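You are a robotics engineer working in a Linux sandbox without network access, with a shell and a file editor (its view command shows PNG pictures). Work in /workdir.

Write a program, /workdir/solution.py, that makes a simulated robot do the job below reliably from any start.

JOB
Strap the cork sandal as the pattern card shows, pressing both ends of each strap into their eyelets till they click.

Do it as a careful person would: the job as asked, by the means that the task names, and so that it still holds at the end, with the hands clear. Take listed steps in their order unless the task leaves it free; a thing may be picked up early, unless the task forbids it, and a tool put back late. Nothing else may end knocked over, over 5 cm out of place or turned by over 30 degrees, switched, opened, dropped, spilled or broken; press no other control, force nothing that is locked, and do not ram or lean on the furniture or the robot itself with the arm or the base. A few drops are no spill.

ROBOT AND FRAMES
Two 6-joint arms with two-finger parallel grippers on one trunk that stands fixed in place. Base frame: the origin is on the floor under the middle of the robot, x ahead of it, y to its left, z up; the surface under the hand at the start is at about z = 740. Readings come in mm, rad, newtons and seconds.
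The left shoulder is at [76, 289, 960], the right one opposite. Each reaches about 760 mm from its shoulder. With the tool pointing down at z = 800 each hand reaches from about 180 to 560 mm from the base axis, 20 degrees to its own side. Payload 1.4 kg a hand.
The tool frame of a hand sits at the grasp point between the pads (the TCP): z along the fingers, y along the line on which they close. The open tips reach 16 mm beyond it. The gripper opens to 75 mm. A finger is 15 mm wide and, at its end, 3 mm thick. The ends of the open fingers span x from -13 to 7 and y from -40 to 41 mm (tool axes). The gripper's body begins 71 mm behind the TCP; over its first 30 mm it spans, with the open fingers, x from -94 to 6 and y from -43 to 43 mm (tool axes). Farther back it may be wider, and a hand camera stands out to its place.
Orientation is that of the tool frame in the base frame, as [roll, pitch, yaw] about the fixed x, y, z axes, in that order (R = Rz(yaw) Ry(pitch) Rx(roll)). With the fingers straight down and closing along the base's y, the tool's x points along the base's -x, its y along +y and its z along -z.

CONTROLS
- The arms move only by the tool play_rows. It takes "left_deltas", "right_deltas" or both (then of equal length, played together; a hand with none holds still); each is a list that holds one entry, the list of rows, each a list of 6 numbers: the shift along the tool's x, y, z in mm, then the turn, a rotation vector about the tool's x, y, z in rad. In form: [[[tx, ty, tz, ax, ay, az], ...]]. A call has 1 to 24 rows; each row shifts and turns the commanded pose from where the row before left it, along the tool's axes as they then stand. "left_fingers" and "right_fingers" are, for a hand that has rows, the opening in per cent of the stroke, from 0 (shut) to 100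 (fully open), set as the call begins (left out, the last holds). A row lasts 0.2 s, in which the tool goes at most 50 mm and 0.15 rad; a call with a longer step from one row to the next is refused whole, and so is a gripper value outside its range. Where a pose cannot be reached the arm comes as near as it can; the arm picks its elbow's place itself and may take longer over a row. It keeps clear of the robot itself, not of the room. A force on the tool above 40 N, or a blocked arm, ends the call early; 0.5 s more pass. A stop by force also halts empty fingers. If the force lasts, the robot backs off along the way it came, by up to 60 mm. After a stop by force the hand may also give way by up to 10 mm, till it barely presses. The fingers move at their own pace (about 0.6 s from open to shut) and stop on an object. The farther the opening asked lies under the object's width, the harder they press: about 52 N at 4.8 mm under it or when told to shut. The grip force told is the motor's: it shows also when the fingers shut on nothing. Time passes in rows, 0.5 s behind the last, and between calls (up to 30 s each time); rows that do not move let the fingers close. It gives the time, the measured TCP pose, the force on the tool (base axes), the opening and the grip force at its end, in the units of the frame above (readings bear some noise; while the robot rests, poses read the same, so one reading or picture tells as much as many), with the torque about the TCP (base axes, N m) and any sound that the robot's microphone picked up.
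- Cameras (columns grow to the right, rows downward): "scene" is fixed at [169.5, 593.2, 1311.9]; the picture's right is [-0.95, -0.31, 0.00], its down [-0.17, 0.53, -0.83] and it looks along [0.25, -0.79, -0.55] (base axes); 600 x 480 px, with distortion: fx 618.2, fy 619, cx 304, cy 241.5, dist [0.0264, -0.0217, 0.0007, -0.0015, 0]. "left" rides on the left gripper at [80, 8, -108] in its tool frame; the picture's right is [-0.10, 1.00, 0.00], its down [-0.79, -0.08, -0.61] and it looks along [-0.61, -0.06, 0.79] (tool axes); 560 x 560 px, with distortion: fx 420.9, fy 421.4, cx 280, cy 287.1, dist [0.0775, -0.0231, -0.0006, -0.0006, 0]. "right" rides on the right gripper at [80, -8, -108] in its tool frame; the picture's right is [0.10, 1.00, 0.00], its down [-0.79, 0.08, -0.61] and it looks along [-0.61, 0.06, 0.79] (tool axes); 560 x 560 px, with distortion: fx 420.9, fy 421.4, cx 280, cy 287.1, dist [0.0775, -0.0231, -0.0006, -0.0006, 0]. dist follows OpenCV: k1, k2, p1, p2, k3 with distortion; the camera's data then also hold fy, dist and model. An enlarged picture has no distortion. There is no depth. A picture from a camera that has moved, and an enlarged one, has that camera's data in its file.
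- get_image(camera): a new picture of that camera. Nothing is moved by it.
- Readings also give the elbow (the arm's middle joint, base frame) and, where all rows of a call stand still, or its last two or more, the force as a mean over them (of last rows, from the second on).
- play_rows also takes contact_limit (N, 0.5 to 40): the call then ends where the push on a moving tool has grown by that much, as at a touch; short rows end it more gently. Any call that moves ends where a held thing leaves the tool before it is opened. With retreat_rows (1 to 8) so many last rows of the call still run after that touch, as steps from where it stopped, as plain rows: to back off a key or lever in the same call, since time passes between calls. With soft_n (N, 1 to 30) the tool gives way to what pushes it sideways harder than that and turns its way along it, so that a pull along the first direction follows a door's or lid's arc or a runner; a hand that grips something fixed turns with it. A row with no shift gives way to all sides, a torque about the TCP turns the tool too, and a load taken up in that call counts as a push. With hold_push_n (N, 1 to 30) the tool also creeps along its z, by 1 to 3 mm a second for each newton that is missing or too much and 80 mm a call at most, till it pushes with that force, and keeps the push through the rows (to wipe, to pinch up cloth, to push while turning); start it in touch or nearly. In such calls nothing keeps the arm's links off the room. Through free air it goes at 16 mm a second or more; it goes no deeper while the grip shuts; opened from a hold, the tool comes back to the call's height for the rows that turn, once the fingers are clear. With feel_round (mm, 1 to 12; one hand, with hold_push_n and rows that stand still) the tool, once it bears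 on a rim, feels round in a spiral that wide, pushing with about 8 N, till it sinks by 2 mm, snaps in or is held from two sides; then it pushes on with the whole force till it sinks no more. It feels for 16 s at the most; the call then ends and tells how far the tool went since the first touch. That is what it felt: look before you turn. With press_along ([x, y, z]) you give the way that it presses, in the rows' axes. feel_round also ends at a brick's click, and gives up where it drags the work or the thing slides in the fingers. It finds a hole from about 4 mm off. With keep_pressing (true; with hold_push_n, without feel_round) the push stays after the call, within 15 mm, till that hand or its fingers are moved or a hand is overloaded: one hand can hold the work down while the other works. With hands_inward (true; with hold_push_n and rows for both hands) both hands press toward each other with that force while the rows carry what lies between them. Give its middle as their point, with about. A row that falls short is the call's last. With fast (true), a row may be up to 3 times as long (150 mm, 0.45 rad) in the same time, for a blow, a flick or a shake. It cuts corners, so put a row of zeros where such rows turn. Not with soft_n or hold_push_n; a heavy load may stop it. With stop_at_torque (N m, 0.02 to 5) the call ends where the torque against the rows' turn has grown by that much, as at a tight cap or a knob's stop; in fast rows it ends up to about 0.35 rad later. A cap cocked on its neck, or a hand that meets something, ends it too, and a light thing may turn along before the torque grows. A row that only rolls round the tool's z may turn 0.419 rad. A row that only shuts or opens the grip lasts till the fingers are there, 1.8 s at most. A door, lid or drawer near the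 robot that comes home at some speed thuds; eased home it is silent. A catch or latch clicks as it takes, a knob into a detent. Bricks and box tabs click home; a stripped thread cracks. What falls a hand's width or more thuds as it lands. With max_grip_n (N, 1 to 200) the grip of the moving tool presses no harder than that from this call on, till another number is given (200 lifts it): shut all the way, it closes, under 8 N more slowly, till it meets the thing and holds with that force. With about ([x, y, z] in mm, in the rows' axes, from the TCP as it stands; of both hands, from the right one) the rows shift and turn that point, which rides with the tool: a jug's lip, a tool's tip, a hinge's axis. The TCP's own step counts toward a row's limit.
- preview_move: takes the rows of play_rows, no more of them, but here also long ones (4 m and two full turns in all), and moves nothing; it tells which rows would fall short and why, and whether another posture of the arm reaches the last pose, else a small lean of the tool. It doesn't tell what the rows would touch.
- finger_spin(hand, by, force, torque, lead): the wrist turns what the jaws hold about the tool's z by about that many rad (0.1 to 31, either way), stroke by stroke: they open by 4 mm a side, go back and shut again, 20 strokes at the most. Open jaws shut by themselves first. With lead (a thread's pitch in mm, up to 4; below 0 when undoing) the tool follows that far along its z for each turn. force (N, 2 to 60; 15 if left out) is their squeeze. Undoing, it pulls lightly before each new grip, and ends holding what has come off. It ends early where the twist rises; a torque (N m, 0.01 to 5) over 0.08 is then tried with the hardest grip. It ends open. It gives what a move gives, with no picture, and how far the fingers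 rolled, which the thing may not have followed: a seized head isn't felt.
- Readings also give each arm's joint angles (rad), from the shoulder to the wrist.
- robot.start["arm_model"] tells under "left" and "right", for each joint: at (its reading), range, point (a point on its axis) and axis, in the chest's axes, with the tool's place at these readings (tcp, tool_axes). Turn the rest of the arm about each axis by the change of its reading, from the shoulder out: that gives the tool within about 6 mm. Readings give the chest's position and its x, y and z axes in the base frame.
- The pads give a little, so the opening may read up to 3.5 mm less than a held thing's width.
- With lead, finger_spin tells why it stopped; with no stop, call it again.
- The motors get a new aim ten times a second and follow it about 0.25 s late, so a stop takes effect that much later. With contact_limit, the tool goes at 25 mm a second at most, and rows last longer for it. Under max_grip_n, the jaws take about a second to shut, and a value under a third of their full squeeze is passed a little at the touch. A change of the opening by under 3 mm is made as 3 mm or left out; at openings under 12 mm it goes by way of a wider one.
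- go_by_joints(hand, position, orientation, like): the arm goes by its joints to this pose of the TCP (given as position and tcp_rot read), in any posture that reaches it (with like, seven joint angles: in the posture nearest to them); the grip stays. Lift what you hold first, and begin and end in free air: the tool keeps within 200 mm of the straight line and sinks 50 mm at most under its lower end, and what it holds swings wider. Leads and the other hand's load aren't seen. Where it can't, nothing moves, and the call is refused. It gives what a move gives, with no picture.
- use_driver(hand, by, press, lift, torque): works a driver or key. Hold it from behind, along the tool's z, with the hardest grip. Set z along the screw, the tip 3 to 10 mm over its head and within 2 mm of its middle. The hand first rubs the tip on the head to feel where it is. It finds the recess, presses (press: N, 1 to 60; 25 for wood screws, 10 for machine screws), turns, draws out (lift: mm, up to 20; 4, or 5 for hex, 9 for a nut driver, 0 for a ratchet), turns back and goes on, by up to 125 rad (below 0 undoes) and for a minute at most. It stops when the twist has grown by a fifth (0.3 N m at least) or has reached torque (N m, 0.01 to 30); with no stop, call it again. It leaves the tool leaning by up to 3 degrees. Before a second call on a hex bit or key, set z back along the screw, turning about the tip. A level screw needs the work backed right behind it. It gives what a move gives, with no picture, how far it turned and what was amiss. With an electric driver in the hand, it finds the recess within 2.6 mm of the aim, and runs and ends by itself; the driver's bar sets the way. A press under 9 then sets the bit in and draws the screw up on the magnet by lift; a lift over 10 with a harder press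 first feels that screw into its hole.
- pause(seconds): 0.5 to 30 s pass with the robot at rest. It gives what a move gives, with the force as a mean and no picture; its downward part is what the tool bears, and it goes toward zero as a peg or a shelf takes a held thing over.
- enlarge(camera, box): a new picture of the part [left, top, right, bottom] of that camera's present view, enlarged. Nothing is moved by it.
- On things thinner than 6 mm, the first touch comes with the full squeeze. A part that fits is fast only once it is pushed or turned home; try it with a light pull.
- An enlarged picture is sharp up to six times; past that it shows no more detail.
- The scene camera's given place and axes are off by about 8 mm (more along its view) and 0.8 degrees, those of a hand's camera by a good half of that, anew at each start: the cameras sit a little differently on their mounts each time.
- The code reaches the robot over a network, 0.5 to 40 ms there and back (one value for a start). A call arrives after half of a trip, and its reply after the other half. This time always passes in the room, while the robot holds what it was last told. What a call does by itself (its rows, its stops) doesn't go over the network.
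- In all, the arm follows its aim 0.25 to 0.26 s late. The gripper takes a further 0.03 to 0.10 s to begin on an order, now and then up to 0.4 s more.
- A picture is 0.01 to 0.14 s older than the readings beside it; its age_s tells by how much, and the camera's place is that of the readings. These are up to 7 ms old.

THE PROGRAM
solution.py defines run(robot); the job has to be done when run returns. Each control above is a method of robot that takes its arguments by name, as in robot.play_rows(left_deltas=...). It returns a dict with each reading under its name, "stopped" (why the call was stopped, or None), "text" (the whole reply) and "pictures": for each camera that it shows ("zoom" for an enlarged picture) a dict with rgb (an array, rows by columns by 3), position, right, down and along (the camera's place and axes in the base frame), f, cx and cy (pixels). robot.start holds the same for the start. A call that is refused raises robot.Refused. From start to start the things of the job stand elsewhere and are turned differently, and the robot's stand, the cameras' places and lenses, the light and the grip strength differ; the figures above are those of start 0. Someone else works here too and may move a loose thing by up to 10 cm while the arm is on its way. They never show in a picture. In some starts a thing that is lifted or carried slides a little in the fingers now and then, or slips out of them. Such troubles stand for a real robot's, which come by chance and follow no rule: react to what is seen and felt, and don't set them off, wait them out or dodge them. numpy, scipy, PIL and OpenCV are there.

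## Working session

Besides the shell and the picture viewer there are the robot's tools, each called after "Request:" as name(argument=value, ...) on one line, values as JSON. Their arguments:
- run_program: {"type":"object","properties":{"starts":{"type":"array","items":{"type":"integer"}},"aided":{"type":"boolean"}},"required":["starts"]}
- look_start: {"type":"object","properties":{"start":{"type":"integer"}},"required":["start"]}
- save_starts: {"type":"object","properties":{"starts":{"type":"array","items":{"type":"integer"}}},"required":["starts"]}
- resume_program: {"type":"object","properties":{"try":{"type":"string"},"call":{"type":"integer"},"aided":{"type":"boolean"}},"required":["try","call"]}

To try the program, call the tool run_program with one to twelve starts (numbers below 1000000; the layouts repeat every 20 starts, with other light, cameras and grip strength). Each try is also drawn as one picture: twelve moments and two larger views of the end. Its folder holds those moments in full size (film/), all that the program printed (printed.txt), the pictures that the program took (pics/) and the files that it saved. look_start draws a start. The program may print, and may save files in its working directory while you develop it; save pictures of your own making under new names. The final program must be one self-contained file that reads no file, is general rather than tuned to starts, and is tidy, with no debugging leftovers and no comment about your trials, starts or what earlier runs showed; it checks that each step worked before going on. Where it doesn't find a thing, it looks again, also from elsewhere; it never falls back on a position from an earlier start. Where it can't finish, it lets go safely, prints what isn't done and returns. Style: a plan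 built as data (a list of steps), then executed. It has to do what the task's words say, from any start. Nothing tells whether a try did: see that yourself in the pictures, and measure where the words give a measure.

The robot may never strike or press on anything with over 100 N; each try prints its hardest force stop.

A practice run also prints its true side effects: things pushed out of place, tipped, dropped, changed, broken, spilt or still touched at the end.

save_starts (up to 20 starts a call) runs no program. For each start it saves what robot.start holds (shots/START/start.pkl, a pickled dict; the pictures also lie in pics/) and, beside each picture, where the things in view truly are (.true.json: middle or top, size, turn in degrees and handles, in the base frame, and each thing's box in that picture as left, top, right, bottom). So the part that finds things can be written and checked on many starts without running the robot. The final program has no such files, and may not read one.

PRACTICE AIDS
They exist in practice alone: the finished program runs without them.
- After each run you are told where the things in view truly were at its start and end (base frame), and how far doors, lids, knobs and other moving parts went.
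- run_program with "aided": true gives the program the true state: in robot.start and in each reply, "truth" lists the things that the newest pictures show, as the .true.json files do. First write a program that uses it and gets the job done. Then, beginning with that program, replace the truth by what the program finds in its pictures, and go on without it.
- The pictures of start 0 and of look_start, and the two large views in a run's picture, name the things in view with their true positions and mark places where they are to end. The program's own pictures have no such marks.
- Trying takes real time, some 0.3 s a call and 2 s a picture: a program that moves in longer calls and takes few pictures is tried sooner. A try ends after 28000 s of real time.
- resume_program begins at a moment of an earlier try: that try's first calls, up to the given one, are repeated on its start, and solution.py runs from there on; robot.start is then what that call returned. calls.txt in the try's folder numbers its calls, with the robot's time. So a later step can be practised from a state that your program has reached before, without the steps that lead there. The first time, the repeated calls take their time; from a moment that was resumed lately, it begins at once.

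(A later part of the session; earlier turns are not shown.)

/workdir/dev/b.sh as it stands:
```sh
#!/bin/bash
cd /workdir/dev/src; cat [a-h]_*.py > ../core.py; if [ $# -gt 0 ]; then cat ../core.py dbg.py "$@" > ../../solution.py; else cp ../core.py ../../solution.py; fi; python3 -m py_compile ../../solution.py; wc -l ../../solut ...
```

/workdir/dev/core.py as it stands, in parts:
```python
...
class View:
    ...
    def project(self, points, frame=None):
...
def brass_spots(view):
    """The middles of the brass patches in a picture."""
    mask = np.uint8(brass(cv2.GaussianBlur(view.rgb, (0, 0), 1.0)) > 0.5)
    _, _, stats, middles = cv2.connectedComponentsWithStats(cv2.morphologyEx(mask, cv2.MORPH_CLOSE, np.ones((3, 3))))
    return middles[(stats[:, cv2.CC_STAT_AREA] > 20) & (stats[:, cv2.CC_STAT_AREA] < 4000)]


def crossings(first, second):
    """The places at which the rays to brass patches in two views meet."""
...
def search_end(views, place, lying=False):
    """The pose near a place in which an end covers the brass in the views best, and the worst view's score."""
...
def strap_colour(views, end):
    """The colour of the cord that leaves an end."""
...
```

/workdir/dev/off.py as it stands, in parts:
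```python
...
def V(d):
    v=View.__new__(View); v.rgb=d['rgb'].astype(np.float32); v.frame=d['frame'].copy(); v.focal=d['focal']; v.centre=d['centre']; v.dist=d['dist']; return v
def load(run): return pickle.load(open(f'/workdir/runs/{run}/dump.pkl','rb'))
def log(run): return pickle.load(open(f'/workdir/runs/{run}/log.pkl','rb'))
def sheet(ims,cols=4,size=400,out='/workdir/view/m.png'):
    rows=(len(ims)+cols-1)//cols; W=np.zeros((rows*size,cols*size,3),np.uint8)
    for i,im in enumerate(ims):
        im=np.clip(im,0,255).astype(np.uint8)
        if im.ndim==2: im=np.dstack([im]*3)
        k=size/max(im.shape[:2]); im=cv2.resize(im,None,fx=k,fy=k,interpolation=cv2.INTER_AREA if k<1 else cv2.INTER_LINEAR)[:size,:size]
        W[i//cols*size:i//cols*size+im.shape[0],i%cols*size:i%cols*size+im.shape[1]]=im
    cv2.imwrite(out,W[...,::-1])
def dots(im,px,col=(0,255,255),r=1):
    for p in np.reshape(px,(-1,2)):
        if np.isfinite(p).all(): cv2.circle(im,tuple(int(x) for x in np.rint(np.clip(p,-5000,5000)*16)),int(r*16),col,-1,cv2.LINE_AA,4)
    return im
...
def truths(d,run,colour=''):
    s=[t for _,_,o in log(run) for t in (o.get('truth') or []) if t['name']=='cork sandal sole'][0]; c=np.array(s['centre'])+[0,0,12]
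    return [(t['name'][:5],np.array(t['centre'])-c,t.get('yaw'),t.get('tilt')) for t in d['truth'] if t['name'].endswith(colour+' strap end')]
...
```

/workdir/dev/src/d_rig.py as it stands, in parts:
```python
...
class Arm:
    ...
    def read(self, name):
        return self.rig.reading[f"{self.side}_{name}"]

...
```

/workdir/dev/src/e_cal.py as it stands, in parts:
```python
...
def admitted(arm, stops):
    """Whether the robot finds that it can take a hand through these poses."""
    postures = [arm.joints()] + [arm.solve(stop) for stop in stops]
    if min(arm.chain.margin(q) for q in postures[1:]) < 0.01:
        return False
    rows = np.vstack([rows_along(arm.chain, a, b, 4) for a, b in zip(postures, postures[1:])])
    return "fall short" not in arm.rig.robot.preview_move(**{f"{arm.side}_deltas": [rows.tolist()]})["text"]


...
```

```bash
cd /workdir && cat dev/src/f_take.py
```

```text
# ------------------------------------------------------------------------------------------ taking an end

PAD_POINT = np.array([3.3, 0.0, 12.3])    # where a held barrel's axis crosses the pads, in tool axes
PAD_SETBACK = 7.0                         # and how far behind the end's middle that is
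LYING = TABLE + 6


def hold(slant):
    """An end's pose in the tool's frame, with the pin turned from the fingers by the slant, away from the camera."""
    rotation = turn([0, -np.radians(slant), 0])
    return pose(rotation, PAD_POINT + PAD_SETBACK * rotation[:, 2])


def slant_of(held):
    return np.degrees(np.arctan2(-held[0, 2], held[2, 2]))


def upright(held, heading, place):
    """The tool pose with this heading that holds an end pin down, with its middle at a place."""
    roll = np.degrees(np.arcsin(held[1, 2]))
    rotation = facing(heading, 0, roll) @ turn([0, np.radians(slant_of(held)), 0])
    return placing(rotation, held[:3, 3], place)


def tool_heading(tool):
    return heading_of(np.cross(tool[:3, 1], UP))


def easy_heading(arm, held):
    """The heading that keeps a hand with an upright end on its own side of the sole."""
    return arm.sign * (75 if slant_of(held) > 0 else -50)


def unease(arm, *tools):
    """A cost that grows as poses come near the limits of the arm."""
    margin = min(arm.margin(tool) for tool in tools)
    return 300 * max(0.3 - margin, 0) + 1000 * (margin < 0.04)


def find_ends(rig, views, colour, near):
    """The loose ends of a strap that show in both of two views, at places of which near(place) approves."""
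    ends = []
    for place in crossings(*views):
        if place[2] < TABLE - 10 or not near(place) or min(np.linalg.norm(place - e - 3 * UP) for e in EYELETS.values()) < 10:
            continue
        lying = place[2] < LYING + 5
        end, score = search_end(views, np.r_[place[:2], LYING] if lying else place, lying)
        if score > 0.35 and strap_colour(views, end) == colour:
            end, _ = refit(views, end, [1.0, 1.0])
            ends.append(end)
    return ends


def refit(views, guess, doubts):
    """Fits a loose end anew; one that lies on the table stays level."""
    lying = guess[2, 3] < LYING + 4

    def prior(end):
        return np.r_[(end[:3, 3] - guess[:3, 3]) / 4, (end[:3, 2] - guess[:3, 2]) / 0.2,
                     lying * end[2, 2] / 0.02, lying * (end[2, 3] - LYING) / 1.0]

    end, lengths = fit_end(views, guess, doubts, prior, reaches=(4, 2.5, 1.5, 0.9))
    return pointing(end[:3, 2] * [1, 1, not lying], end[:3, 3]), lengths


def backed_off(tool, distance=40):
    return tool @ pose(position=[0, 0, -distance])


def approach(end, held, distance):
    """The tool pose at a distance before a grasp: over an end that lies on the table, else back along the fingers."""
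    tool = end @ inverse(held)
    return shifted(tool, (distance + 0.5) * UP) if end[2, 3] < LYING + 4 else backed_off(tool, distance)


def grasps(arm, end, slant):
    """The ways in which a hand can take an end, as (cost, the end, its pose in the tool's frame)."""
    ways = []
    for spin, aside in itertools.product(range(0, 360, 6), (0, -3, 3) if end[2, 3] < 0 else (0,)):
        held = shifted(hold(slant), [0, aside, 0]) @ pose(turn(np.radians(spin) * UP))
        tools = end @ inverse(held), approach(end, held, 40)
        clear = min(clearance(tool, OPENING, max(145, end[0, 3] + 25)) for tool in tools)
        if clear > 0 and unease(arm, *tools) < 1000:
            veer = abs((tool_heading(tools[0]) - easy_heading(arm, held) + 180) % 360 - 180)
            ways.append((unease(arm, *tools) + crowding(arm, tools) + 15 * max(3 - clear, 0) + 3 * abs(aside)
                         + veer / 2 + 70 * abs(tools[0][2, 1]), end, held))
    return ways


def grip(arm, ways, views):
    """Comes up to a loose end by the best of some ways, looks again as it does, and takes it by the barrel."""
    arm.fingers(OPENING, 1)
    for _, end, held in sorted(ways, key=lambda way: way[0])[:12]:
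        stops = route(arm, approach(end, held, 40), [approach(end, held, -6)])
        if stops:
            break
    else:
        raise Trouble("no end of the strap is within reach")
    follow(arm, stops)
    for distance, within in (14, 2), (4, 1.2):
        fitted, lengths = refit(views + [arm.zoom(end[:3, 3], 24)], end, [1.5] * len(views) + [0.1])
        if lengths[-1] < 18:
            raise Trouble("the strap's end is no longer where it was seen")
        swing = np.cross(end[:3, 2], fitted[:3, 2])
        end = pose(turn(swing) @ end[:3, :3], fitted[:3, 3])
        arm.move(approach(end, held, distance), step=6, within=within)
    arm.move(approach(end, held, 0), step=2, tries=1)
    if not 8.5 < arm.fingers(0, 6) < 13:
        arm.fingers(OPENING)
        arm.move(approach(end, held, 40), tries=1)
        raise Trouble("the fingers missed the barrel")
    held = inverse(arm.tool()) @ end
    arm.held = pose(hold(slant_of(held))[:3, :3], held[:3, 3] * [1, 0, 1])


def pick_up(arm, colour):
    """Takes an end of a strap from the table."""
    rig = arm.rig
    for x, y in (90, 150), (-80, 150):
        target, views, seen = np.array([x, y * arm.sign, TABLE]), [], []
        for veer in (-50, 50):
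            seen.append(look_from(arm, target, slanting(veer, 68), 330, seen))
            views.append(sight_sole(arm))
        ends = find_ends(rig, views, colour, lambda place: place[2] < 60)
        ways = [way for end in ends for way in grasps(arm, end, 45)]
        if ways:
            grip(arm, ways, views)
            arm.move(shifted(arm.tool(), 150 * UP), tries=1, step=20)
            return
    raise Trouble(f"no end of the {colour} strap was found within reach")


def hanging_end(place, heading, colour):
    """Where the free end hangs when the other is held pin down at a place and the cord falls to a heading."""
    drop = STRAP_DROP[colour]
    return pointing(slanting(heading, 50 + 0.32 * drop), place + 100 * level(heading) - drop * UP)


def present(arm, colour):
    """Turns the held end pin down where the other hand can best take the free one; gives that end's likely pose."""
    taker, ways = arm.rig.other(arm), []
    for x, y, height, veer in itertools.product((-90, -60, -30, 0, 30), (20, 50, 80), (55, 75), (-20, -10, 0, 10)):
        heading = easy_heading(arm, arm.held) + arm.sign * veer
        place = np.array([x, arm.sign * y, height + STRAP_DROP[colour]])
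        tool, free = upright(arm.held, heading, place), hanging_end(place, heading + 180, colour)
        cost = unease(arm, tool) + abs(veer) / 2 + abs(x + 30) / 5 + abs(y - 50) / 5 + abs(height - 75) / 2
        cost += 3 * max(55 - np.linalg.norm(arm.rig.cords() - free[:3, 3], axis=1).min(initial=99), 0)
        ways.append((cost, heading, tool, free))
    ways = [(cost + min([way[0] for way in grasps(taker, free, -40)], default=1000), heading, tool, free)
            for cost, heading, tool, free in sorted(ways, key=lambda way: way[0])[:25]]
    _, heading, tool, free = min(ways, key=lambda way: way[0])
    beside = [pose(facing(heading, tilt), [tool[0, 3], arm.sign * 130, max(tool[2, 3], 150)]) for tilt in range(-30, 46, 5)]
    beside = [stop for stop in beside if arm.margin(stop) > 0.08]
    for stop in beside[:1] + beside[-1:] + [tool]:
        travel(arm, stop, step=25, tries=1)
    return free


def take_over(arm, colour):
    """Takes the end that hangs from the other hand."""
    rig, views, seen = arm.rig, [], []
    free = present(rig.other(arm), colour)
    for veer in (-15, 15):
        seen.append(look_from(arm, free[:3, 3], slanting(-arm.sign * (40 + veer), 22), 240, seen))
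        views.append(arm.view())
    held_end = apply(rig.other(arm).tool(), rig.other(arm).held[:3, 3])
    ends = find_ends(rig, views, colour, lambda place: 40 < np.linalg.norm(place - held_end) < STRAP_LENGTH[colour])
    grip(arm, [way for end in ends for way in grasps(arm, end, -40)], views)
```

```bash
cd /workdir && cat dev/src/g_press.py dev/src/dbg.py dev/src/x4.py
```

```text
# ------------------------------------------------------------------------------------- pressing an end in

STIFFNESS = np.array([300, 260, 200, 12, 12, 12.0])    # of the joints, in N m for each rad


def over(arm, heading, name, height, shift=(0, 0, 0)):
    """The tool pose that holds the pin upright with its tip at a height over an eyelet."""
    return upright(arm.held, heading, EYELETS[name] + shift + (height + PIN_TIP[2]) * UP)


def stance(arm, name):
    """The heading with which a hand best presses its end into an eyelet."""
    def cost(heading):
        home = over(arm, heading, name, HOME - PIN_TIP[2])
        tools = home, shifted(home, 25 * UP), backed_off(home)
        return (unease(arm, *tools) + crowding(arm, tools, rest_pose(arm.rig.other(arm)))
                + 0.5 * abs(heading - easy_heading(arm, arm.held)))

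    return min(range(-120, 121, 3), key=cost)


def escort_pose(arm, name, lead):
    """Where a hand keeps its end while the other presses from the pose lead: near, and with the eyelet in sight."""
    eyelet, ways = EYELETS[name], []
    for veer, bearing, distance, height in itertools.product(range(-45, 46, 9), range(-40, 41, 10), (85, 100), (50, 70)):
        place = eyelet - distance * level(tool_heading(lead) + bearing) + height * UP
        tool = upright(arm.held, easy_heading(arm, arm.held) + veer, place)
        eye = tool @ arm.eye()
        ray = apply(inverse(eye), eyelet)
        if np.abs(ray[:2]).max() < 0.45 * ray[2] and arm.margin(tool) > 0.05:
            lines = np.vstack([np.linspace(eyelet + z * UP, eye[:3, 3], 40)[6:32] for z in (0, 25)])
            sight = min(hand_gap(apply(inverse(tool), lines), arm.gap()).min(), cord_gap(arm.rig, lines),
                        end_gap(apply(inverse(tool @ arm.held), lines)).min())
            aside = abs((heading_of(eyelet - eye[:3, 3]) - tool_heading(lead) + 90) % 180 - 90)
            ways.append((unease(arm, tool) + crowding(arm, [tool], lead) + 5 * max(18 - sight, 0)
                         + max(45 - aside, 0) + abs(bearing) / 3, tool))
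    if not ways:
        raise Trouble(f"the {arm.side} hand has no place beside eyelet {name}")
    return min(ways, key=lambda way: way[0])[1]


def sight_end(arm, name, doubt):
    """Measures where a held end truly is, against the eyelets that show beside it in the pictures of both hands."""
    rig, guess = arm.rig, arm.tool() @ arm.held
    middle = (guess[:3, 3] + EYELETS[name]) / 2
    views = [arm.zoom(middle, 55), rig.other(arm).zoom(middle, 30)]
    end, lengths, counts = measure_end(views, guess, arm.tool(), arm.gap(), rig.empty_eyelets(), doubt)
    arm.held = inverse(arm.tool()) @ end
    return end


def measure_end(views, guess, tool, gap, names, doubt):
    def behind_fingers(view, points):
        return hand_gap(apply(inverse(tool), sight_lines(points, view.frame[:3, 3])), gap).min(axis=-1) < 1

    def covered(view, points):
        lines = apply(inverse(guess), sight_lines(points, view.frame[:3, 3]))
        return behind_fingers(view, points) | (end_gap(lines).min(axis=-1) < 1)

    def unclear(view, points):
        eye = view.frame[:3, 3]
        ground = eye + (points - eye) * (eye[2] / (eye[2] - points[:, 2:]))
        rings = np.linalg.norm(ground[:, None] - np.array(list(EYELETS.values())), axis=-1).min(axis=1)
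        return behind_fingers(view, points) | (rings < RING_BANDS[3] + 1) | (points[:, 2] < 1)

    def prior(end):
        return np.r_[(end[:3, 3] - guess[:3, 3]) / doubt, (end[:3, 2] - guess[:3, 2]) / 0.03]

    counts = [register(view, names, 5, (2, 0.008), covered)[0] for view in views]
    end, lengths = fit_end(views, guess, [0.15 if count else 1.5 for count in counts], prior, unclear,
                           reaches=(doubt + 1, 2, 1.2, 0.8))
    return end, lengths, counts


def steer(arm, target, within):
    """Brings the pin's tip to where it is in the target pose, as closely as the sticking joints allow."""
    tip = apply(arm.held, PIN_TIP)
    for _ in range(5):
        arm.move(target, step=8, tries=1)
        if np.linalg.norm((apply(arm.tool(), tip) - apply(target, tip)) * [1, 1, 0.4]) < within:
            return


def press(arm, limit):
    """Pushes straight down with a growing force until something snaps, and lets the force off again."""
    rig, snaps = arm.rig, arm.rig.snaps
    axes, command, force = arm.read_pose()[:3, :3], arm.joints(), np.array(arm.read("force"))
    for push in np.r_[np.arange(4, limit, 1.5), [limit] * 3]:
        lack = push * UP - force
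        step = np.r_[-0.4 * lack[:2], -np.clip(0.6 * lack[2], 0, 3), 0, 0, 0]
        righting = np.r_[0, 0, 0, 0.5 * rotvec(axes @ arm.read_pose()[:3, :3].T)]
        jacobian = arm.chain.jacobian(arm.joints())
        goal = command + jacobian.T @ step / STIFFNESS + np.linalg.solve(jacobian, righting)
        rig.play({arm: np.vstack([rows_along(arm.chain, command, goal, 1), np.zeros((3, 6))])})
        command, force = goal, np.array(arm.read("mean force"))
        if rig.snaps > snaps:
            break
    for share in (0.5, 1):
        goal = command + share * (arm.joints() - command)
        rig.play({arm: rows_along(arm.chain, command, goal, 3)})
        command = goal
    return rig.snaps > snaps


# ---- development wrapper
import pickle, time, traceback
np.set_printoptions(precision=2, suppress=True, linewidth=200)
LOG = []; DUMP = []
class Spy:
    def __init__(s, robot):
        s.r = robot; s.start = robot.start; s.Refused = robot.Refused; s.n = 0; s.truth = robot.start.get('truth'); LOG.append(('start', {}, robot.start))
    def __getattr__(s, name):
        def call(**k):
            o = getattr(s.r, name)(**k); s.n += 1; LOG.append((name, k, o))
            if name in ('get_image', 'enlarge'): s.truth = o.get('truth')
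            x = [l for l in o['text'].split('\n') if not l.startswith(('left', 'right', 'chest', 't:', 'truth', 'stops so'))]
            if x and name == 'play_rows': print('   [%d]' % s.n, x)
            return o
        return call
SPY = [None]
def plain(v):
    if isinstance(v, View): return dict(view=True, rgb=v.rgb.astype(np.uint8), frame=v.frame.copy(), focal=v.focal, centre=v.centre, dist=v.dist)
    if isinstance(v, (list, tuple)): return [plain(x) for x in v]
    if isinstance(v, Arm): return v.side
    if isinstance(v, Rig) or callable(v): return None
    if type(v).__name__ == 'End': return dict(end=True, **v.__dict__)
    return v.copy() if isinstance(v, np.ndarray) else v
def dumped(name):
    f = globals()[name]
    def g(*a, **k):
        rec = dict(name=name, args=plain(a), kw={x:plain(y) for x,y in k.items()}, n=SPY[0].n, truth=SPY[0].truth); DUMP.append(rec)
        r = f(*a, **k); rec['out'] = plain(r); return r
    globals()[name] = g
def finish():
    slim = [(n, k, {a: b for a, b in o.items() if a != 'pictures' or n == 'start'}) for n, k, o in LOG]
    pickle.dump(slim, open('log.pkl', 'wb')); pickle.dump(DUMP, open('dump.pkl', 'wb'))
def STATE(rig):
    DUMP.append(dict(name='state',n=SPY[0].n,filled=dict(rig.filled),arms={a.side:dict(base=a.base,errors=a.errors.copy(),mount=a.mount,held=a.held,sole_sights=list(a.sole_sights)) for a in rig.arms}))
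for n in ('find_ends','refit','measure_end'): dumped(n)
def tru(rig,colour):
    B=[np.array(t['centre']) for _,_,o in LOG for t in (o.get('truth') or []) if t['name']=='cork sandal sole']
    return [((np.array(t['centre'])-B[0]-[0,0,12]).tolist(),t.get('tilt')) for t in rig.robot.truth or [] if t['name']==colour+' strap end'] if B else ''
def look(arm,name,doubt,colour,tag):
    pred=apply(arm.tool()@arm.held,PIN_TIP)-EYELETS[name]
    e=sight_end(arm,name,doubt); tip=apply(e,PIN_TIP)-EYELETS[name]; o=DUMP[-1]['out']
    print(' ',SPY[0].n,tag,'pred',pred,'tip',tip,'axis',np.degrees(e[:2,2]),np.array(o[1]).round(),o[2],np.array(arm.read('force')),tru(arm.rig,colour)); return tip
def insert(arm,name,heading,colour):
    rig=arm.rig; fw=-np.sign(slant_of(arm.held))*level(heading); side=np.cross(UP,fw); STATE(rig)
    look(arm,name,3,colour,'hover')
    for attempt in range(4):
        for k in range(3):
            steer(arm,over(arm,heading,name,3,-0.7*fw),0.6)
            tip=look(arm,name,1,colour,'aim')
            if np.linalg.norm((tip+0.7*fw)[:2])<0.9: break
        T=arm.tool(); q=arm.joints(); rows=[]
        for k in range(1,11):
            q2=arm.solve(shifted(T,-UP*(tip[2]+4)*k/10+side*(1.5*(-1)**k if 3<k<10 else 0))); rows.append(rows_along(arm.chain,q,q2,1)[0]); q=q2
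        rig.play({arm:np.array(rows)})
        tip=look(arm,name,1.5,colour,'peck')
        if tip[2]<0.0 and np.linalg.norm(tip[:2])<1.3:
            ok=press(arm,28); look(arm,name,3,colour,'pressed %s'%ok)
            if ok: break
        arm.move(shifted(arm.tool(),6*UP),tries=1)
    else: raise Trouble('no')
    rig.filled[name]=colour; arm.fingers(OPENING); arm.held=None; arm.move(backed_off(arm.tool(),50),step=10,tries=1)
def run(robot):
    robot = SPY[0] = Spy(robot); rig = Rig(robot)
    try:
        locate_sole(rig)
        for arm in rig.arms: calibrate(arm)
        STATE(rig)
        for colour,A,B in PATTERN:
            a=rig.left if A[1]=='L' else rig.right; b=rig.other(a)
            pick_up(a,colour); print(colour,'picked',a.gap(),a.held[:3,3],robot.n); STATE(rig)
            take_over(b,colour); print('taken',b.gap(),b.held[:3,3],slant_of(b.held),robot.n); STATE(rig)
            h=stance(a,A); E=escort_pose(b,A,over(a,h,A,0)); hover=over(a,h,A,10,22*level(h))
            rig.move({a:shifted(hover,45*UP),b:shifted(E,20*UP)},step=15,tries=1); rig.move({a:hover,b:E},step=12)
            insert(a,A,h,colour)
            h=stance(b,B); a.fingers(50,1); retire(a)
            hover=over(b,h,B,10,-12*level(h)); b.move(shifted(hover,35*UP-15*level(h)),step=15,tries=1); b.move(hover,step=12)
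            look_from(a,EYELETS[B],slanting(h-a.sign*70,30),260)
            insert(b,B,h,colour); retire(a); retire(b); print('done',colour,robot.n,rig.reading['t'],time.process_time())
    except Exception: traceback.print_exc()
    finish()
```

```bash
cd /workdir && dev/b.sh x4.py && cat dev/off.py && cat dev/trk.py
```

```text
1299 ../../solution.py
import pickle,sys,glob,json,time
exec(open('/workdir/dev/core.py').read())
np.set_printoptions(precision=2,suppress=True,linewidth=200)
def V(d):
    v=View.__new__(View); v.rgb=d['rgb'].astype(np.float32); v.frame=d['frame'].copy(); v.focal=d['focal']; v.centre=d['centre']; v.dist=d['dist']; return v
def load(run): return pickle.load(open(f'/workdir/runs/{run}/dump.pkl','rb'))
def log(run): return pickle.load(open(f'/workdir/runs/{run}/log.pkl','rb'))
def sheet(ims,cols=4,size=400,out='/workdir/view/m.png'):
    rows=(len(ims)+cols-1)//cols; W=np.zeros((rows*size,cols*size,3),np.uint8)
    for i,im in enumerate(ims):
        im=np.clip(im,0,255).astype(np.uint8)
        if im.ndim==2: im=np.dstack([im]*3)
        k=size/max(im.shape[:2]); im=cv2.resize(im,None,fx=k,fy=k,interpolation=cv2.INTER_AREA if k<1 else cv2.INTER_LINEAR)[:size,:size]
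        W[i//cols*size:i//cols*size+im.shape[0],i%cols*size:i%cols*size+im.shape[1]]=im
    cv2.imwrite(out,W[...,::-1])
def dots(im,px,col=(0,255,255),r=1):
    for p in np.reshape(px,(-1,2)):
        if np.isfinite(p).all(): cv2.circle(im,tuple(int(x) for x in np.rint(np.clip(p,-5000,5000)*16)),int(r*16),col,-1,cv2.LINE_AA,4)
    return im
def label(im,t,col=(255,0,255)): cv2.putText(im,t,(5,22),0,0.7,col,2); return im
def crop(v,p,r,size=400,img=None):
    c=v.project(p); s=v.scale(p); k=size/(2*r*s); M=np.array([[k,0,size/2-k*c[0]],[0,k,size/2-k*c[1]]])
    im=cv2.warpAffine(v.rgb if img is None else img,M,(size,size),flags=cv2.INTER_CUBIC); im=np.clip(im,0,255).astype(np.uint8)
    if im.ndim==2: im=np.dstack([im]*3)
    return im,(lambda px:(px-c)*k+size/2)
def overlay(v,end,r=18,img=None,gain=1):
    im,f=crop(v,end[:3,3],r,img=img); im=np.clip(im*float(gain),0,255).astype(np.uint8); return dots(im,f(v.project(apply(end,silhouette(v,end)[0]))),r=1)
def truths(d,run,colour=''):
    s=[t for _,_,o in log(run) for t in (o.get('truth') or []) if t['name']=='cork sandal sole'][0]; c=np.array(s['centre'])+[0,0,12]
    return [(t['name'][:5],np.array(t['centre'])-c,t.get('yaw'),t.get('tilt')) for t in d['truth'] if t['name'].endswith(colour+' strap end')]
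def scatter(x,y,cols,title='',size=500):
    im=np.full((size,size,3),255,np.uint8); x=np.array(x,float); y=np.array(y,float); lo=np.array([x.min(),y.min()]); hi=np.array([x.max(),y.max()])
    P=lambda a,b:(int(40+(a-lo[0])/(hi[0]-lo[0]+1e-9)*(size-55)),int(size-30-(b-lo[1])/(hi[1]-lo[1]+1e-9)*(size-55)))
    for t in np.linspace(0,1,6):
        a,b=lo+t*(hi-lo); cv2.line(im,P(a,lo[1]),P(a,hi[1]),(220,220,220)); cv2.line(im,P(lo[0],b),P(hi[0],b),(220,220,220))
        cv2.putText(im,'%.3g'%a,(P(a,0)[0]-15,size-10),0,0.4,(0,0,0)); cv2.putText(im,'%.3g'%b,(0,P(0,b)[1]),0,0.4,(0,0,0))
    for a,b,c in zip(x,y,cols): cv2.circle(im,P(a,b),2,tuple(int(v) for v in c),-1)
    cv2.putText(im,title,(50,15),0,0.5,(0,0,0)); return im
exec(open('/workdir/dev/off.py').read())
L=log(sys.argv[1]); last=L[0][2]
P=lambda o,h:pose(Rotation.from_euler('xyz',o[h+'_tcp_rot']).as_matrix(),o[h+'_position'])
cmd={h:P(last,h) for h in('left','right')}; C={h:Chain(last,h) for h in cmd}
short=len(sys.argv)==3
lo,hi=(int(sys.argv[2]),int(sys.argv[3])) if len(sys.argv)>3 else (0,9999)
for i,(n,k,o) in enumerate(L):
    if n!='play_rows': continue
    for h in('left','right'):
        if h+'_deltas' in k:
            for r in k[h+'_deltas'][0]: cmd[h]=cmd[h]@twist(np.array(r))
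            d=difference(cmd[h],P(o,h)); big=np.linalg.norm(d[:3])>7
            if lo<=i<=hi and (big or not short): print(i,h[0],len(k[h+'_deltas'][0]),o[h+'_position'],'err',(cmd[h][:3,:3]@d[:3]).round(1),np.degrees(d[3:]).round(1),np.delete(o[h+'_joint angles'],2),*(['cmd',C[h].solve(cmd[h]),'el',o[h+'_elbow'],'wr',apply(P(o,h),[0,0,-200]).round()] if short else [o[h+'_force'],o[h+'_grip_width']]),o['stopped'] or '')
            if big and short or o['stopped']: cmd[h]=P(o,h)
```

Request:
run_program(starts=[0,9,2], aided=true)

```text
start 0: the program ran to its end; ended at 137 s after 112 calls; force stops 0; side effects: sa red strap a is still touched; sa red strap b is still touched; sa red strap is still touched; picture: runs/025_start0/film.png
truly, at the start (base frame, mm): red strap middle [291.0, -170.0, 744.0]; red strap end middle [215.0, -192.0, 746.0], turned -73.0 degrees; red strap end middle [366.0, -147.0, 746.0], turned -73.0 degrees; white strap middle [290.0, 94.0, 744.0]; white strap end middle [203.0, 106.0, 746.0], turned -98.0 degrees; white strap end middle [378.0, 82.0, 746.0], turned -98.0 degrees; green strap middle [424.0, -238.0, 744.0]; green strap end middle [326.0, -235.0, 746.0], turned -92.0 degrees; green strap end middle [522.0, -240.0, 746.0], turned -92.0 degrees; black strap middle [317.0, 39.0, 743.0]; black strap end middle [211.0, 6.0, 746.0], turned -73.0 degrees; black strap end middle [422.0, 72.0, 746.0], turned -73.0 degrees; heel plate middle [324.0, 214.0, 759.0], turned 180.0 degrees; heel tip middle [246.0, 214.0, 762.0], turned 180.0 degrees; block heel middle [399.0, 214.0, 764.0], turned 180.0 degrees; cork sandal sole middle [335.0, -69.0, 760.0], turned 0.0 degrees
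truly, at the end (base frame, mm): red strap middle [367.0, -70.0, 890.0]; red strap end middle [350.0, -32.0, 863.0], turned -117.0 degrees; red strap end middle [371.0, -120.0, 848.0], turned -160.0 degrees; white strap middle [290.0, 94.0, 744.0]; white strap end middle [203.0, 106.0, 746.0], turned -98.0 degrees; white strap end middle [378.0, 82.0, 746.0], turned -98.0 degrees; green strap middle [424.0, -238.0, 744.0]; green strap end middle [326.0, -235.0, 746.0], turned -92.0 degrees; green strap end middle [522.0, -240.0, 746.0], turned -92.0 degrees; black strap middle [317.0, 39.0, 743.0]; black strap end middle [211.0, 6.0, 746.0], turned -73.0 degrees; black strap end middle [422.0, 72.0, 746.0], turned -73.0 degrees; cork sandal sole middle [335.0, -69.0, 760.0], turned 0.0 degrees; pattern card middle [559.0, -20.0, 860.0], turned -92.0 degrees; heel plate middle [324.0, 214.0, 759.0], turned 180.0 degrees; block heel middle [399.0, 214.0, 764.0], turned 180.0 degrees
red picked 10.6 [ 0.51 -0.   17.07] 89
taken 10.6 [ 7.44 -0.   18.41] -40.1330526570226 111
Traceback (most recent call last):
  File "solution.py", line 1292, in run
    rig.move({a:shifted(hover,45*UP),b:shifted(E,20*UP)},step=15,tries=1); rig.move({a:hover,b:E},step=12)
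    ~~~~~~~~^^^^^^^^^^^^^^^^^^^^^^^^^^^^^^^^^^^^^^^^^^^^^^^^^^^^^^^^^^^^^
  File "solution.py", line 735, in move
    raise Trouble("a hand fell short of its pose")
<run_path>.Trouble: a hand fell short of its pose

start 9: the program ran to its end; ended at 122 s after 99 calls; force stops 0; side effects: sa red strap b is still touched; picture: runs/025_start9/film.png
truly, at the start (base frame, mm): red strap middle [425.0, -52.0, 744.0]; red strap end middle [346.0, -63.0, 746.0], turned -82.0 degrees; red strap end middle [503.0, -41.0, 746.0], turned -82.0 degrees; white strap middle [408.0, 228.0, 744.0]; white strap end middle [322.0, 208.0, 746.0], turned -77.0 degrees; white strap end middle [494.0, 248.0, 746.0], turned -77.0 degrees; green strap middle [437.0, -161.0, 744.0]; green strap end middle [340.0, -177.0, 746.0], turned -80.0 degrees; green strap end middle [533.0, -144.0, 746.0], turned -80.0 degrees; black strap middle [426.0, 159.0, 743.0]; black strap end middle [315.0, 153.0, 746.0], turned -87.0 degrees; black strap end middle [536.0, 165.0, 746.0], turned -87.0 degrees; heel tip middle [346.0, 314.0, 762.0], turned 180.0 degrees; heel plate middle [424.0, 314.0, 759.0], turned 180.0 degrees; cork sandal sole middle [435.0, 31.0, 760.0], turned 0.0 degrees; cork filler middle [357.0, 402.0, 759.0], turned -180.0 degrees
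truly, at the end (base frame, mm): red strap middle [357.0, 50.0, 900.0]; red strap end middle [337.0, 101.0, 852.0], turned -169.0 degrees; red strap end middle [374.0, 10.0, 881.0], turned -144.0 degrees; white strap middle [408.0, 228.0, 744.0]; white strap end middle [322.0, 208.0, 746.0], turned -77.0 degrees; white strap end middle [494.0, 248.0, 746.0], turned -77.0 degrees; green strap middle [437.0, -161.0, 744.0]; green strap end middle [340.0, -177.0, 746.0], turned -80.0 degrees; green strap end middle [533.0, -144.0, 746.0], turned -80.0 degrees; black strap middle [426.0, 159.0, 743.0]; black strap end middle [315.0, 153.0, 746.0], turned -87.0 degrees; black strap end middle [536.0, 165.0, 746.0], turned -87.0 degrees; cork sandal sole middle [435.0, 31.0, 760.0], turned 0.0 degrees; heel tip middle [346.0, 314.0, 762.0], turned 180.0 degrees; heel plate middle [424.0, 314.0, 759.0], turned 180.0 degrees; cork filler middle [357.0, 402.0, 759.0], turned -180.0 degrees
red picked 10.5 [-1.31  0.   18.98] 86
Traceback (most recent call last):
  File "solution.py", line 1290, in run
    take_over(b,colour); print('taken',b.gap(),b.held[:3,3],slant_of(b.held),robot.n); STATE(rig)
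    ~~~~~~~~~^^^^^^^^^^
  File "solution.py", line 1113, in take_over
    grip(arm, [way for end in ends for way in grasps(arm, end, -40)], views)
    ~~~~^^^^^^^^^^^^^^^^^^^^^^^^^^^^^^^^^^^^^^^^^^^^^^^^^^^^^^^^^^^^^^^^^^^^
  File "solution.py", line 1043, in grip
    raise Trouble("no end of the strap is within reach")
<run_path>.Trouble: no end of the strap is within reach

start 2: the program ran to its end; ended at 126 s after 114 calls; force stops 0; side effects: sa red strap b is still touched; picture: runs/025_start2/film.png
truly, at the start (base frame, mm): red strap middle [509.0, -245.0, 744.0]; red strap end middle [430.0, -241.0, 746.0], turned -93.0 degrees; red strap end middle [588.0, -249.0, 746.0], turned -93.0 degrees; white strap middle [476.0, 90.0, 744.0]; white strap end middle [388.0, 89.0, 746.0], turned -89.0 degrees; white strap end middle [564.0, 93.0, 746.0], turned -89.0 degrees; green strap middle [450.0, -327.0, 744.0]; green strap end middle [359.0, -364.0, 746.0], turned -68.0 degrees; green strap end middle [540.0, -289.0, 746.0], turned -68.0 degrees; black strap middle [479.0, 18.0, 743.0]; black strap end middle [369.0, 18.0, 746.0], turned -90.0 degrees; black strap end middle [590.0, 19.0, 746.0], turned -90.0 degrees; unsoled court shoe middle [475.0, 371.0, 830.0], turned -180.0 degrees; stretcher handle middle [300.0, -538.0, 766.0], turned 90.0 degrees; leather sole middle [475.0, 495.0, 782.0], turned -180.0 degrees; spindle rest middle [300.0, -640.0, 752.0], turned -90.0 degrees
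truly, at the end (base frame, mm): red strap middle [386.0, -98.0, 902.0]; red strap end middle [376.0, -46.0, 854.0], turned -179.0 degrees; red strap end middle [396.0, -140.0, 884.0], turned -153.0 degrees; white strap middle [476.0, 90.0, 744.0]; white strap end middle [388.0, 89.0, 746.0], turned -89.0 degrees; white strap end middle [564.0, 93.0, 746.0], turned -89.0 degrees; green strap middle [450.0, -327.0, 744.0]; green strap end middle [359.0, -364.0, 746.0], turned -68.0 degrees; green strap end middle [540.0, -289.0, 746.0], turned -68.0 degrees; black strap middle [479.0, 18.0, 743.0]; black strap end middle [369.0, 18.0, 746.0], turned -90.0 degrees; black strap end middle [590.0, 19.0, 746.0], turned -90.0 degrees; cork sandal sole middle [485.0, -119.0, 760.0], turned 0.0 degrees; heel plate middle [474.0, 164.0, 759.0], turned 180.0 degrees; cork filler middle [407.0, 252.0, 759.0], turned -180.0 degrees; parts board middle [475.0, 212.0, 752.0], turned -90.0 degrees
red picked 10.7 [-1.22 -0.   18.75] 101
Traceback (most recent call last):
  File "solution.py", line 1290, in run
    take_over(b,colour); print('taken',b.gap(),b.held[:3,3],slant_of(b.held),robot.n); STATE(rig)
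    ~~~~~~~~~^^^^^^^^^^
  File "solution.py", line 1113, in take_over
    grip(arm, [way for end in ends for way in grasps(arm, end, -40)], views)
    ~~~~^^^^^^^^^^^^^^^^^^^^^^^^^^^^^^^^^^^^^^^^^^^^^^^^^^^^^^^^^^^^^^^^^^^^
  File "solution.py", line 1043, in grip
    raise Trouble("no end of the strap is within reach")
<run_path>.Trouble: no end of the strap is within reach
```

View /workdir/runs/025_start0/film.png

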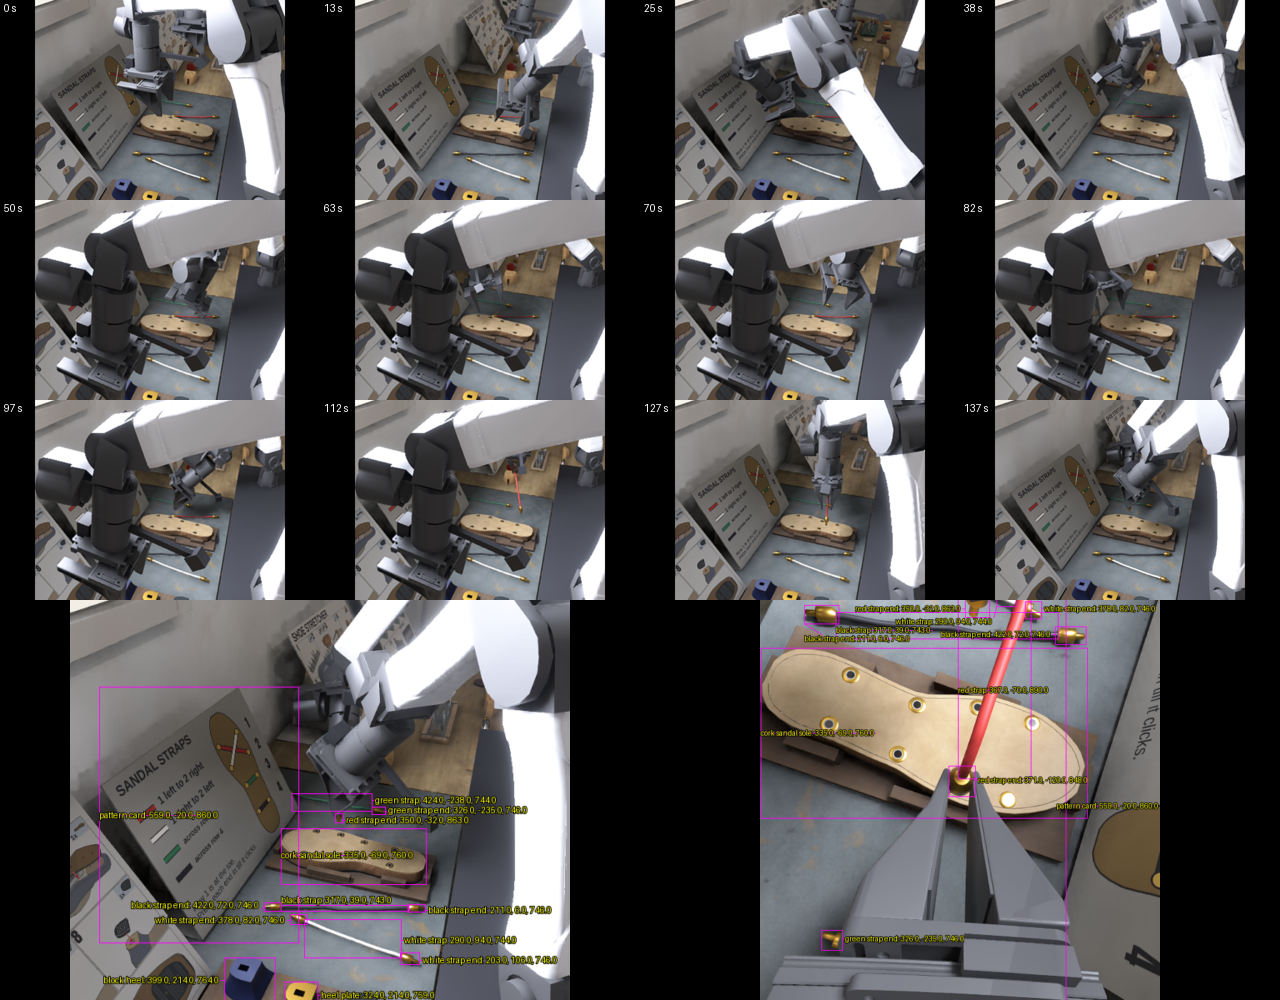

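```bash
cd /workdir && python3 dev/trk.py 025_start0 100 120; tail -25 runs/025_start9/calls.txt | cut -c1-200; python3 - <<'E'
exec(open('/workdir/dev/off.py').read())
for run in ('025_start9','025_start2'):
    L=log(run)
    for i,(n,k,o) in enumerate(L):
        if n=='preview_move' and i>85: print(run,i,o['text'][:400].replace('\n',' | '))
    for d in load(run):
        if d['name']=='find_ends': print(d['n'],[ (e[:3,3],e[:3,2]) for e in d['out']])
E
```

```text
100 l 6 [222.4, 76.6, 912.2] err [ 0.6  0.4 -0.6] [-0.4  0.3 -0.3] [ 0.81 -0.56  2.73  0.07  1.42  0.27] [2.5, -3.1, 2.2] 75.0 
102 l 1 [222.3, 76.3, 911.8] err [ 0.5  0.1 -1. ] [-0.1  0.1 -0.3] [ 0.81 -0.56  2.74  0.06  1.41  0.27] [1.0, -0.6, 1.5] 22.1 
104 l 9 [281.6, -6.7, 915.7] err [0.5 0.4 0.1] [ 0.4 -0.6 -0.4] [ 0.95  0.42  1.55  0.99  1.49 -0.33] [-3.6, 5.5, -1.0] 22.1 
106 l 5 [279.0, -10.8, 889.9] err [-0.1  0.9  0.8] [ 0.4 -0.1 -0.2] [ 0.97  0.45  1.62  0.9   1.51 -0.33] [-0.7, 2.7, 1.0] 22.1 
108 l 2 [279.1, -14.1, 880.2] err [-0.7 -0.4  1.5] [0.3 0.3 0.3] [ 0.97  0.47  1.63  0.86  1.51 -0.33] [0.5, 0.3, 2.9] 22.1 
109 l 1 [280.2, -12.5, 876.6] err [-0.   0.  -1.4] [0.2 0.3 0.4] [ 0.97  0.46  1.65  0.84  1.51 -0.33] [3.2, -4.9, -0.7] 22.1 
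110 l 1 [279.6, -13.1, 876.1] err [-0.2  0.5 -0.8] [0.1 0.3 0.3] [ 0.97  0.46  1.65  0.84  1.51 -0.32] [3.0, -3.7, 0.6] 22.1 
111 l 6 [279.7, -13.2, 876.3] err [-0.1  0.4 -0.6] [-0.   0.1  0.2] [ 0.97  0.46  1.66  0.83  1.51 -0.32] [2.0, -4.1, 0.1] 10.6 
112 l 11 [343.8, -40.8, 890.9] err [ -3.9 -11.1   0.4] [ 3.4  1.  -0.1] [0.95 0.3  1.95 0.24 1.93 0.64] [1.5, -6.3, -4.0] 10.6 
112 r 11 [370.3, -129.5, 859.6] err [0.9 4.5 6. ] [-0.5  1.6  0.4] [0.06 0.61 1.91 0.8  0.75 1.25] [-5.1, 5.3, 3.4] 10.6 
75 90.1 s get_image
76 92.3 s play_rows
77 92.3 s preview_move
78 96.1 s play_rows
79 96.1 s enlarge
80 97.8 s play_rows
81 97.8 s enlarge
82 99.0 s play_rows
83 99.8 s play_rows
84 100.9 s play_rows
85 102.8 s play_rows
86 105.0 s play_rows
87 108.2 s preview_move
88 111.2 s play_rows
89 111.2 s preview_move
90 114.1 s play_rows
91 114.2 s preview_move
92 115.7 s play_rows
93 116.5 s preview_move
94 118.2 s play_rows
95 118.2 s get_image
96 119.1 s preview_move
97 120.9 s play_rows
98 120.9 s get_image
99 122.2 s play_rows
025_start9 87 every row is in reach
025_start9 89 every row is in reach
025_start9 91 every row is in reach
025_start9 93 every row is in reach
025_start9 96 every row is in reach
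75 [(array([ 68.16, -71.3 , -27.14]), array([ 0.99,  0.16, -0.  ]))]
98 []
025_start2 87 every row is in reach
025_start2 91 every row is in reach
025_start2 102 every row is in reach
025_start2 104 every row is in reach
025_start2 106 every row is in reach
025_start2 108 every row is in reach
025_start2 111 every row is in reach
89 [(array([ 103.68, -133.47,  -28.46]), array([ 1.  , -0.06, -0.  ]))]
113 []
```

```bash
cd /workdir && cat > dev/t31.py <<'E'
exec(open('/workdir/dev/off.py').read())
ims=[]
for run in sys.argv[1:]:
    d=[d for d in load(run) if d['name']=='find_ends'][-1]
    views=[V(v) for v in d['args'][1]]; colour=d['args'][2]
    print(run,[ (t[1],t[2],t[3]) for t in truths(d,run,colour)])
    for p in crossings(*views):
        if p[2]>20:
            e,s=search_end(views,p); print('  ',p,e[:3,3],e[:3,2],s,strap_colour(views,e))
    for v in views:
        im=v.rgb.astype(np.uint8).copy(); dots(im,brass_spots(v),r=2); dots(im,v.project(np.array([t[1] for t in truths(d,run,colour)])),(255,0,255),2); ims.append(im)
sheet(ims,2,560)
E
python3 dev/t31.py 025_start9 025_start2
```

```text
025_start9 [(array([-98.,  70.,  80.]), -169.0, 32), (array([-61., -21., 109.]), -144.0, 2)]
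   [-220.03  166.66  106.22] [-223.49  166.4   107.64] [-0.61 -0.21  0.77] 0.043680970157895765 white
   [-212.89  142.52   96.64] [-215.76  142.32   94.41] [-0.59  0.3   0.75] 0.0013679502797978261 white
   [-97.24  67.29  77.78] [-97.57  68.94  78.65] [-0.31  0.55 -0.78] 0.5578771385775585 white
   [-80.22 195.22  58.87] [-81.39 194.77  58.82] [-0.89  0.08  0.45] 0.39043217684541426 black
   [-195.44  175.32  130.72] [-191.77  169.61  130.63] [ 0.48 -0.88 -0.07] 0.047741894211087904 black
   [-179.38  151.85  128.32] [-176.2   147.14  128.41] [-0.67  0.73  0.1 ] 0.07130339103085653 black
025_start2 [(array([-109.,   73.,   82.]), -179.0, 32), (array([-89., -21., 112.]), -153.0, 0)]
   [-229.44  150.35  104.82] [-232.27  155.5   105.36] [-0.16  0.94  0.3 ] 0.05758174402373177 white
   [-170.93  188.18   49.61] [-168.78  189.02   53.34] [ 0.69  0.35 -0.64] 0.036156098158763986 white
   [-105.5    65.81   87.66] [-103.49   66.13   84.78] [-0.44  0.77 -0.46] 0.5437477667250536 white
   [-89.28 -23.14 118.32] [-85.57 -28.26 114.69] [ 0.14 -0.17 -0.98] 0.4507177783442395 red
```

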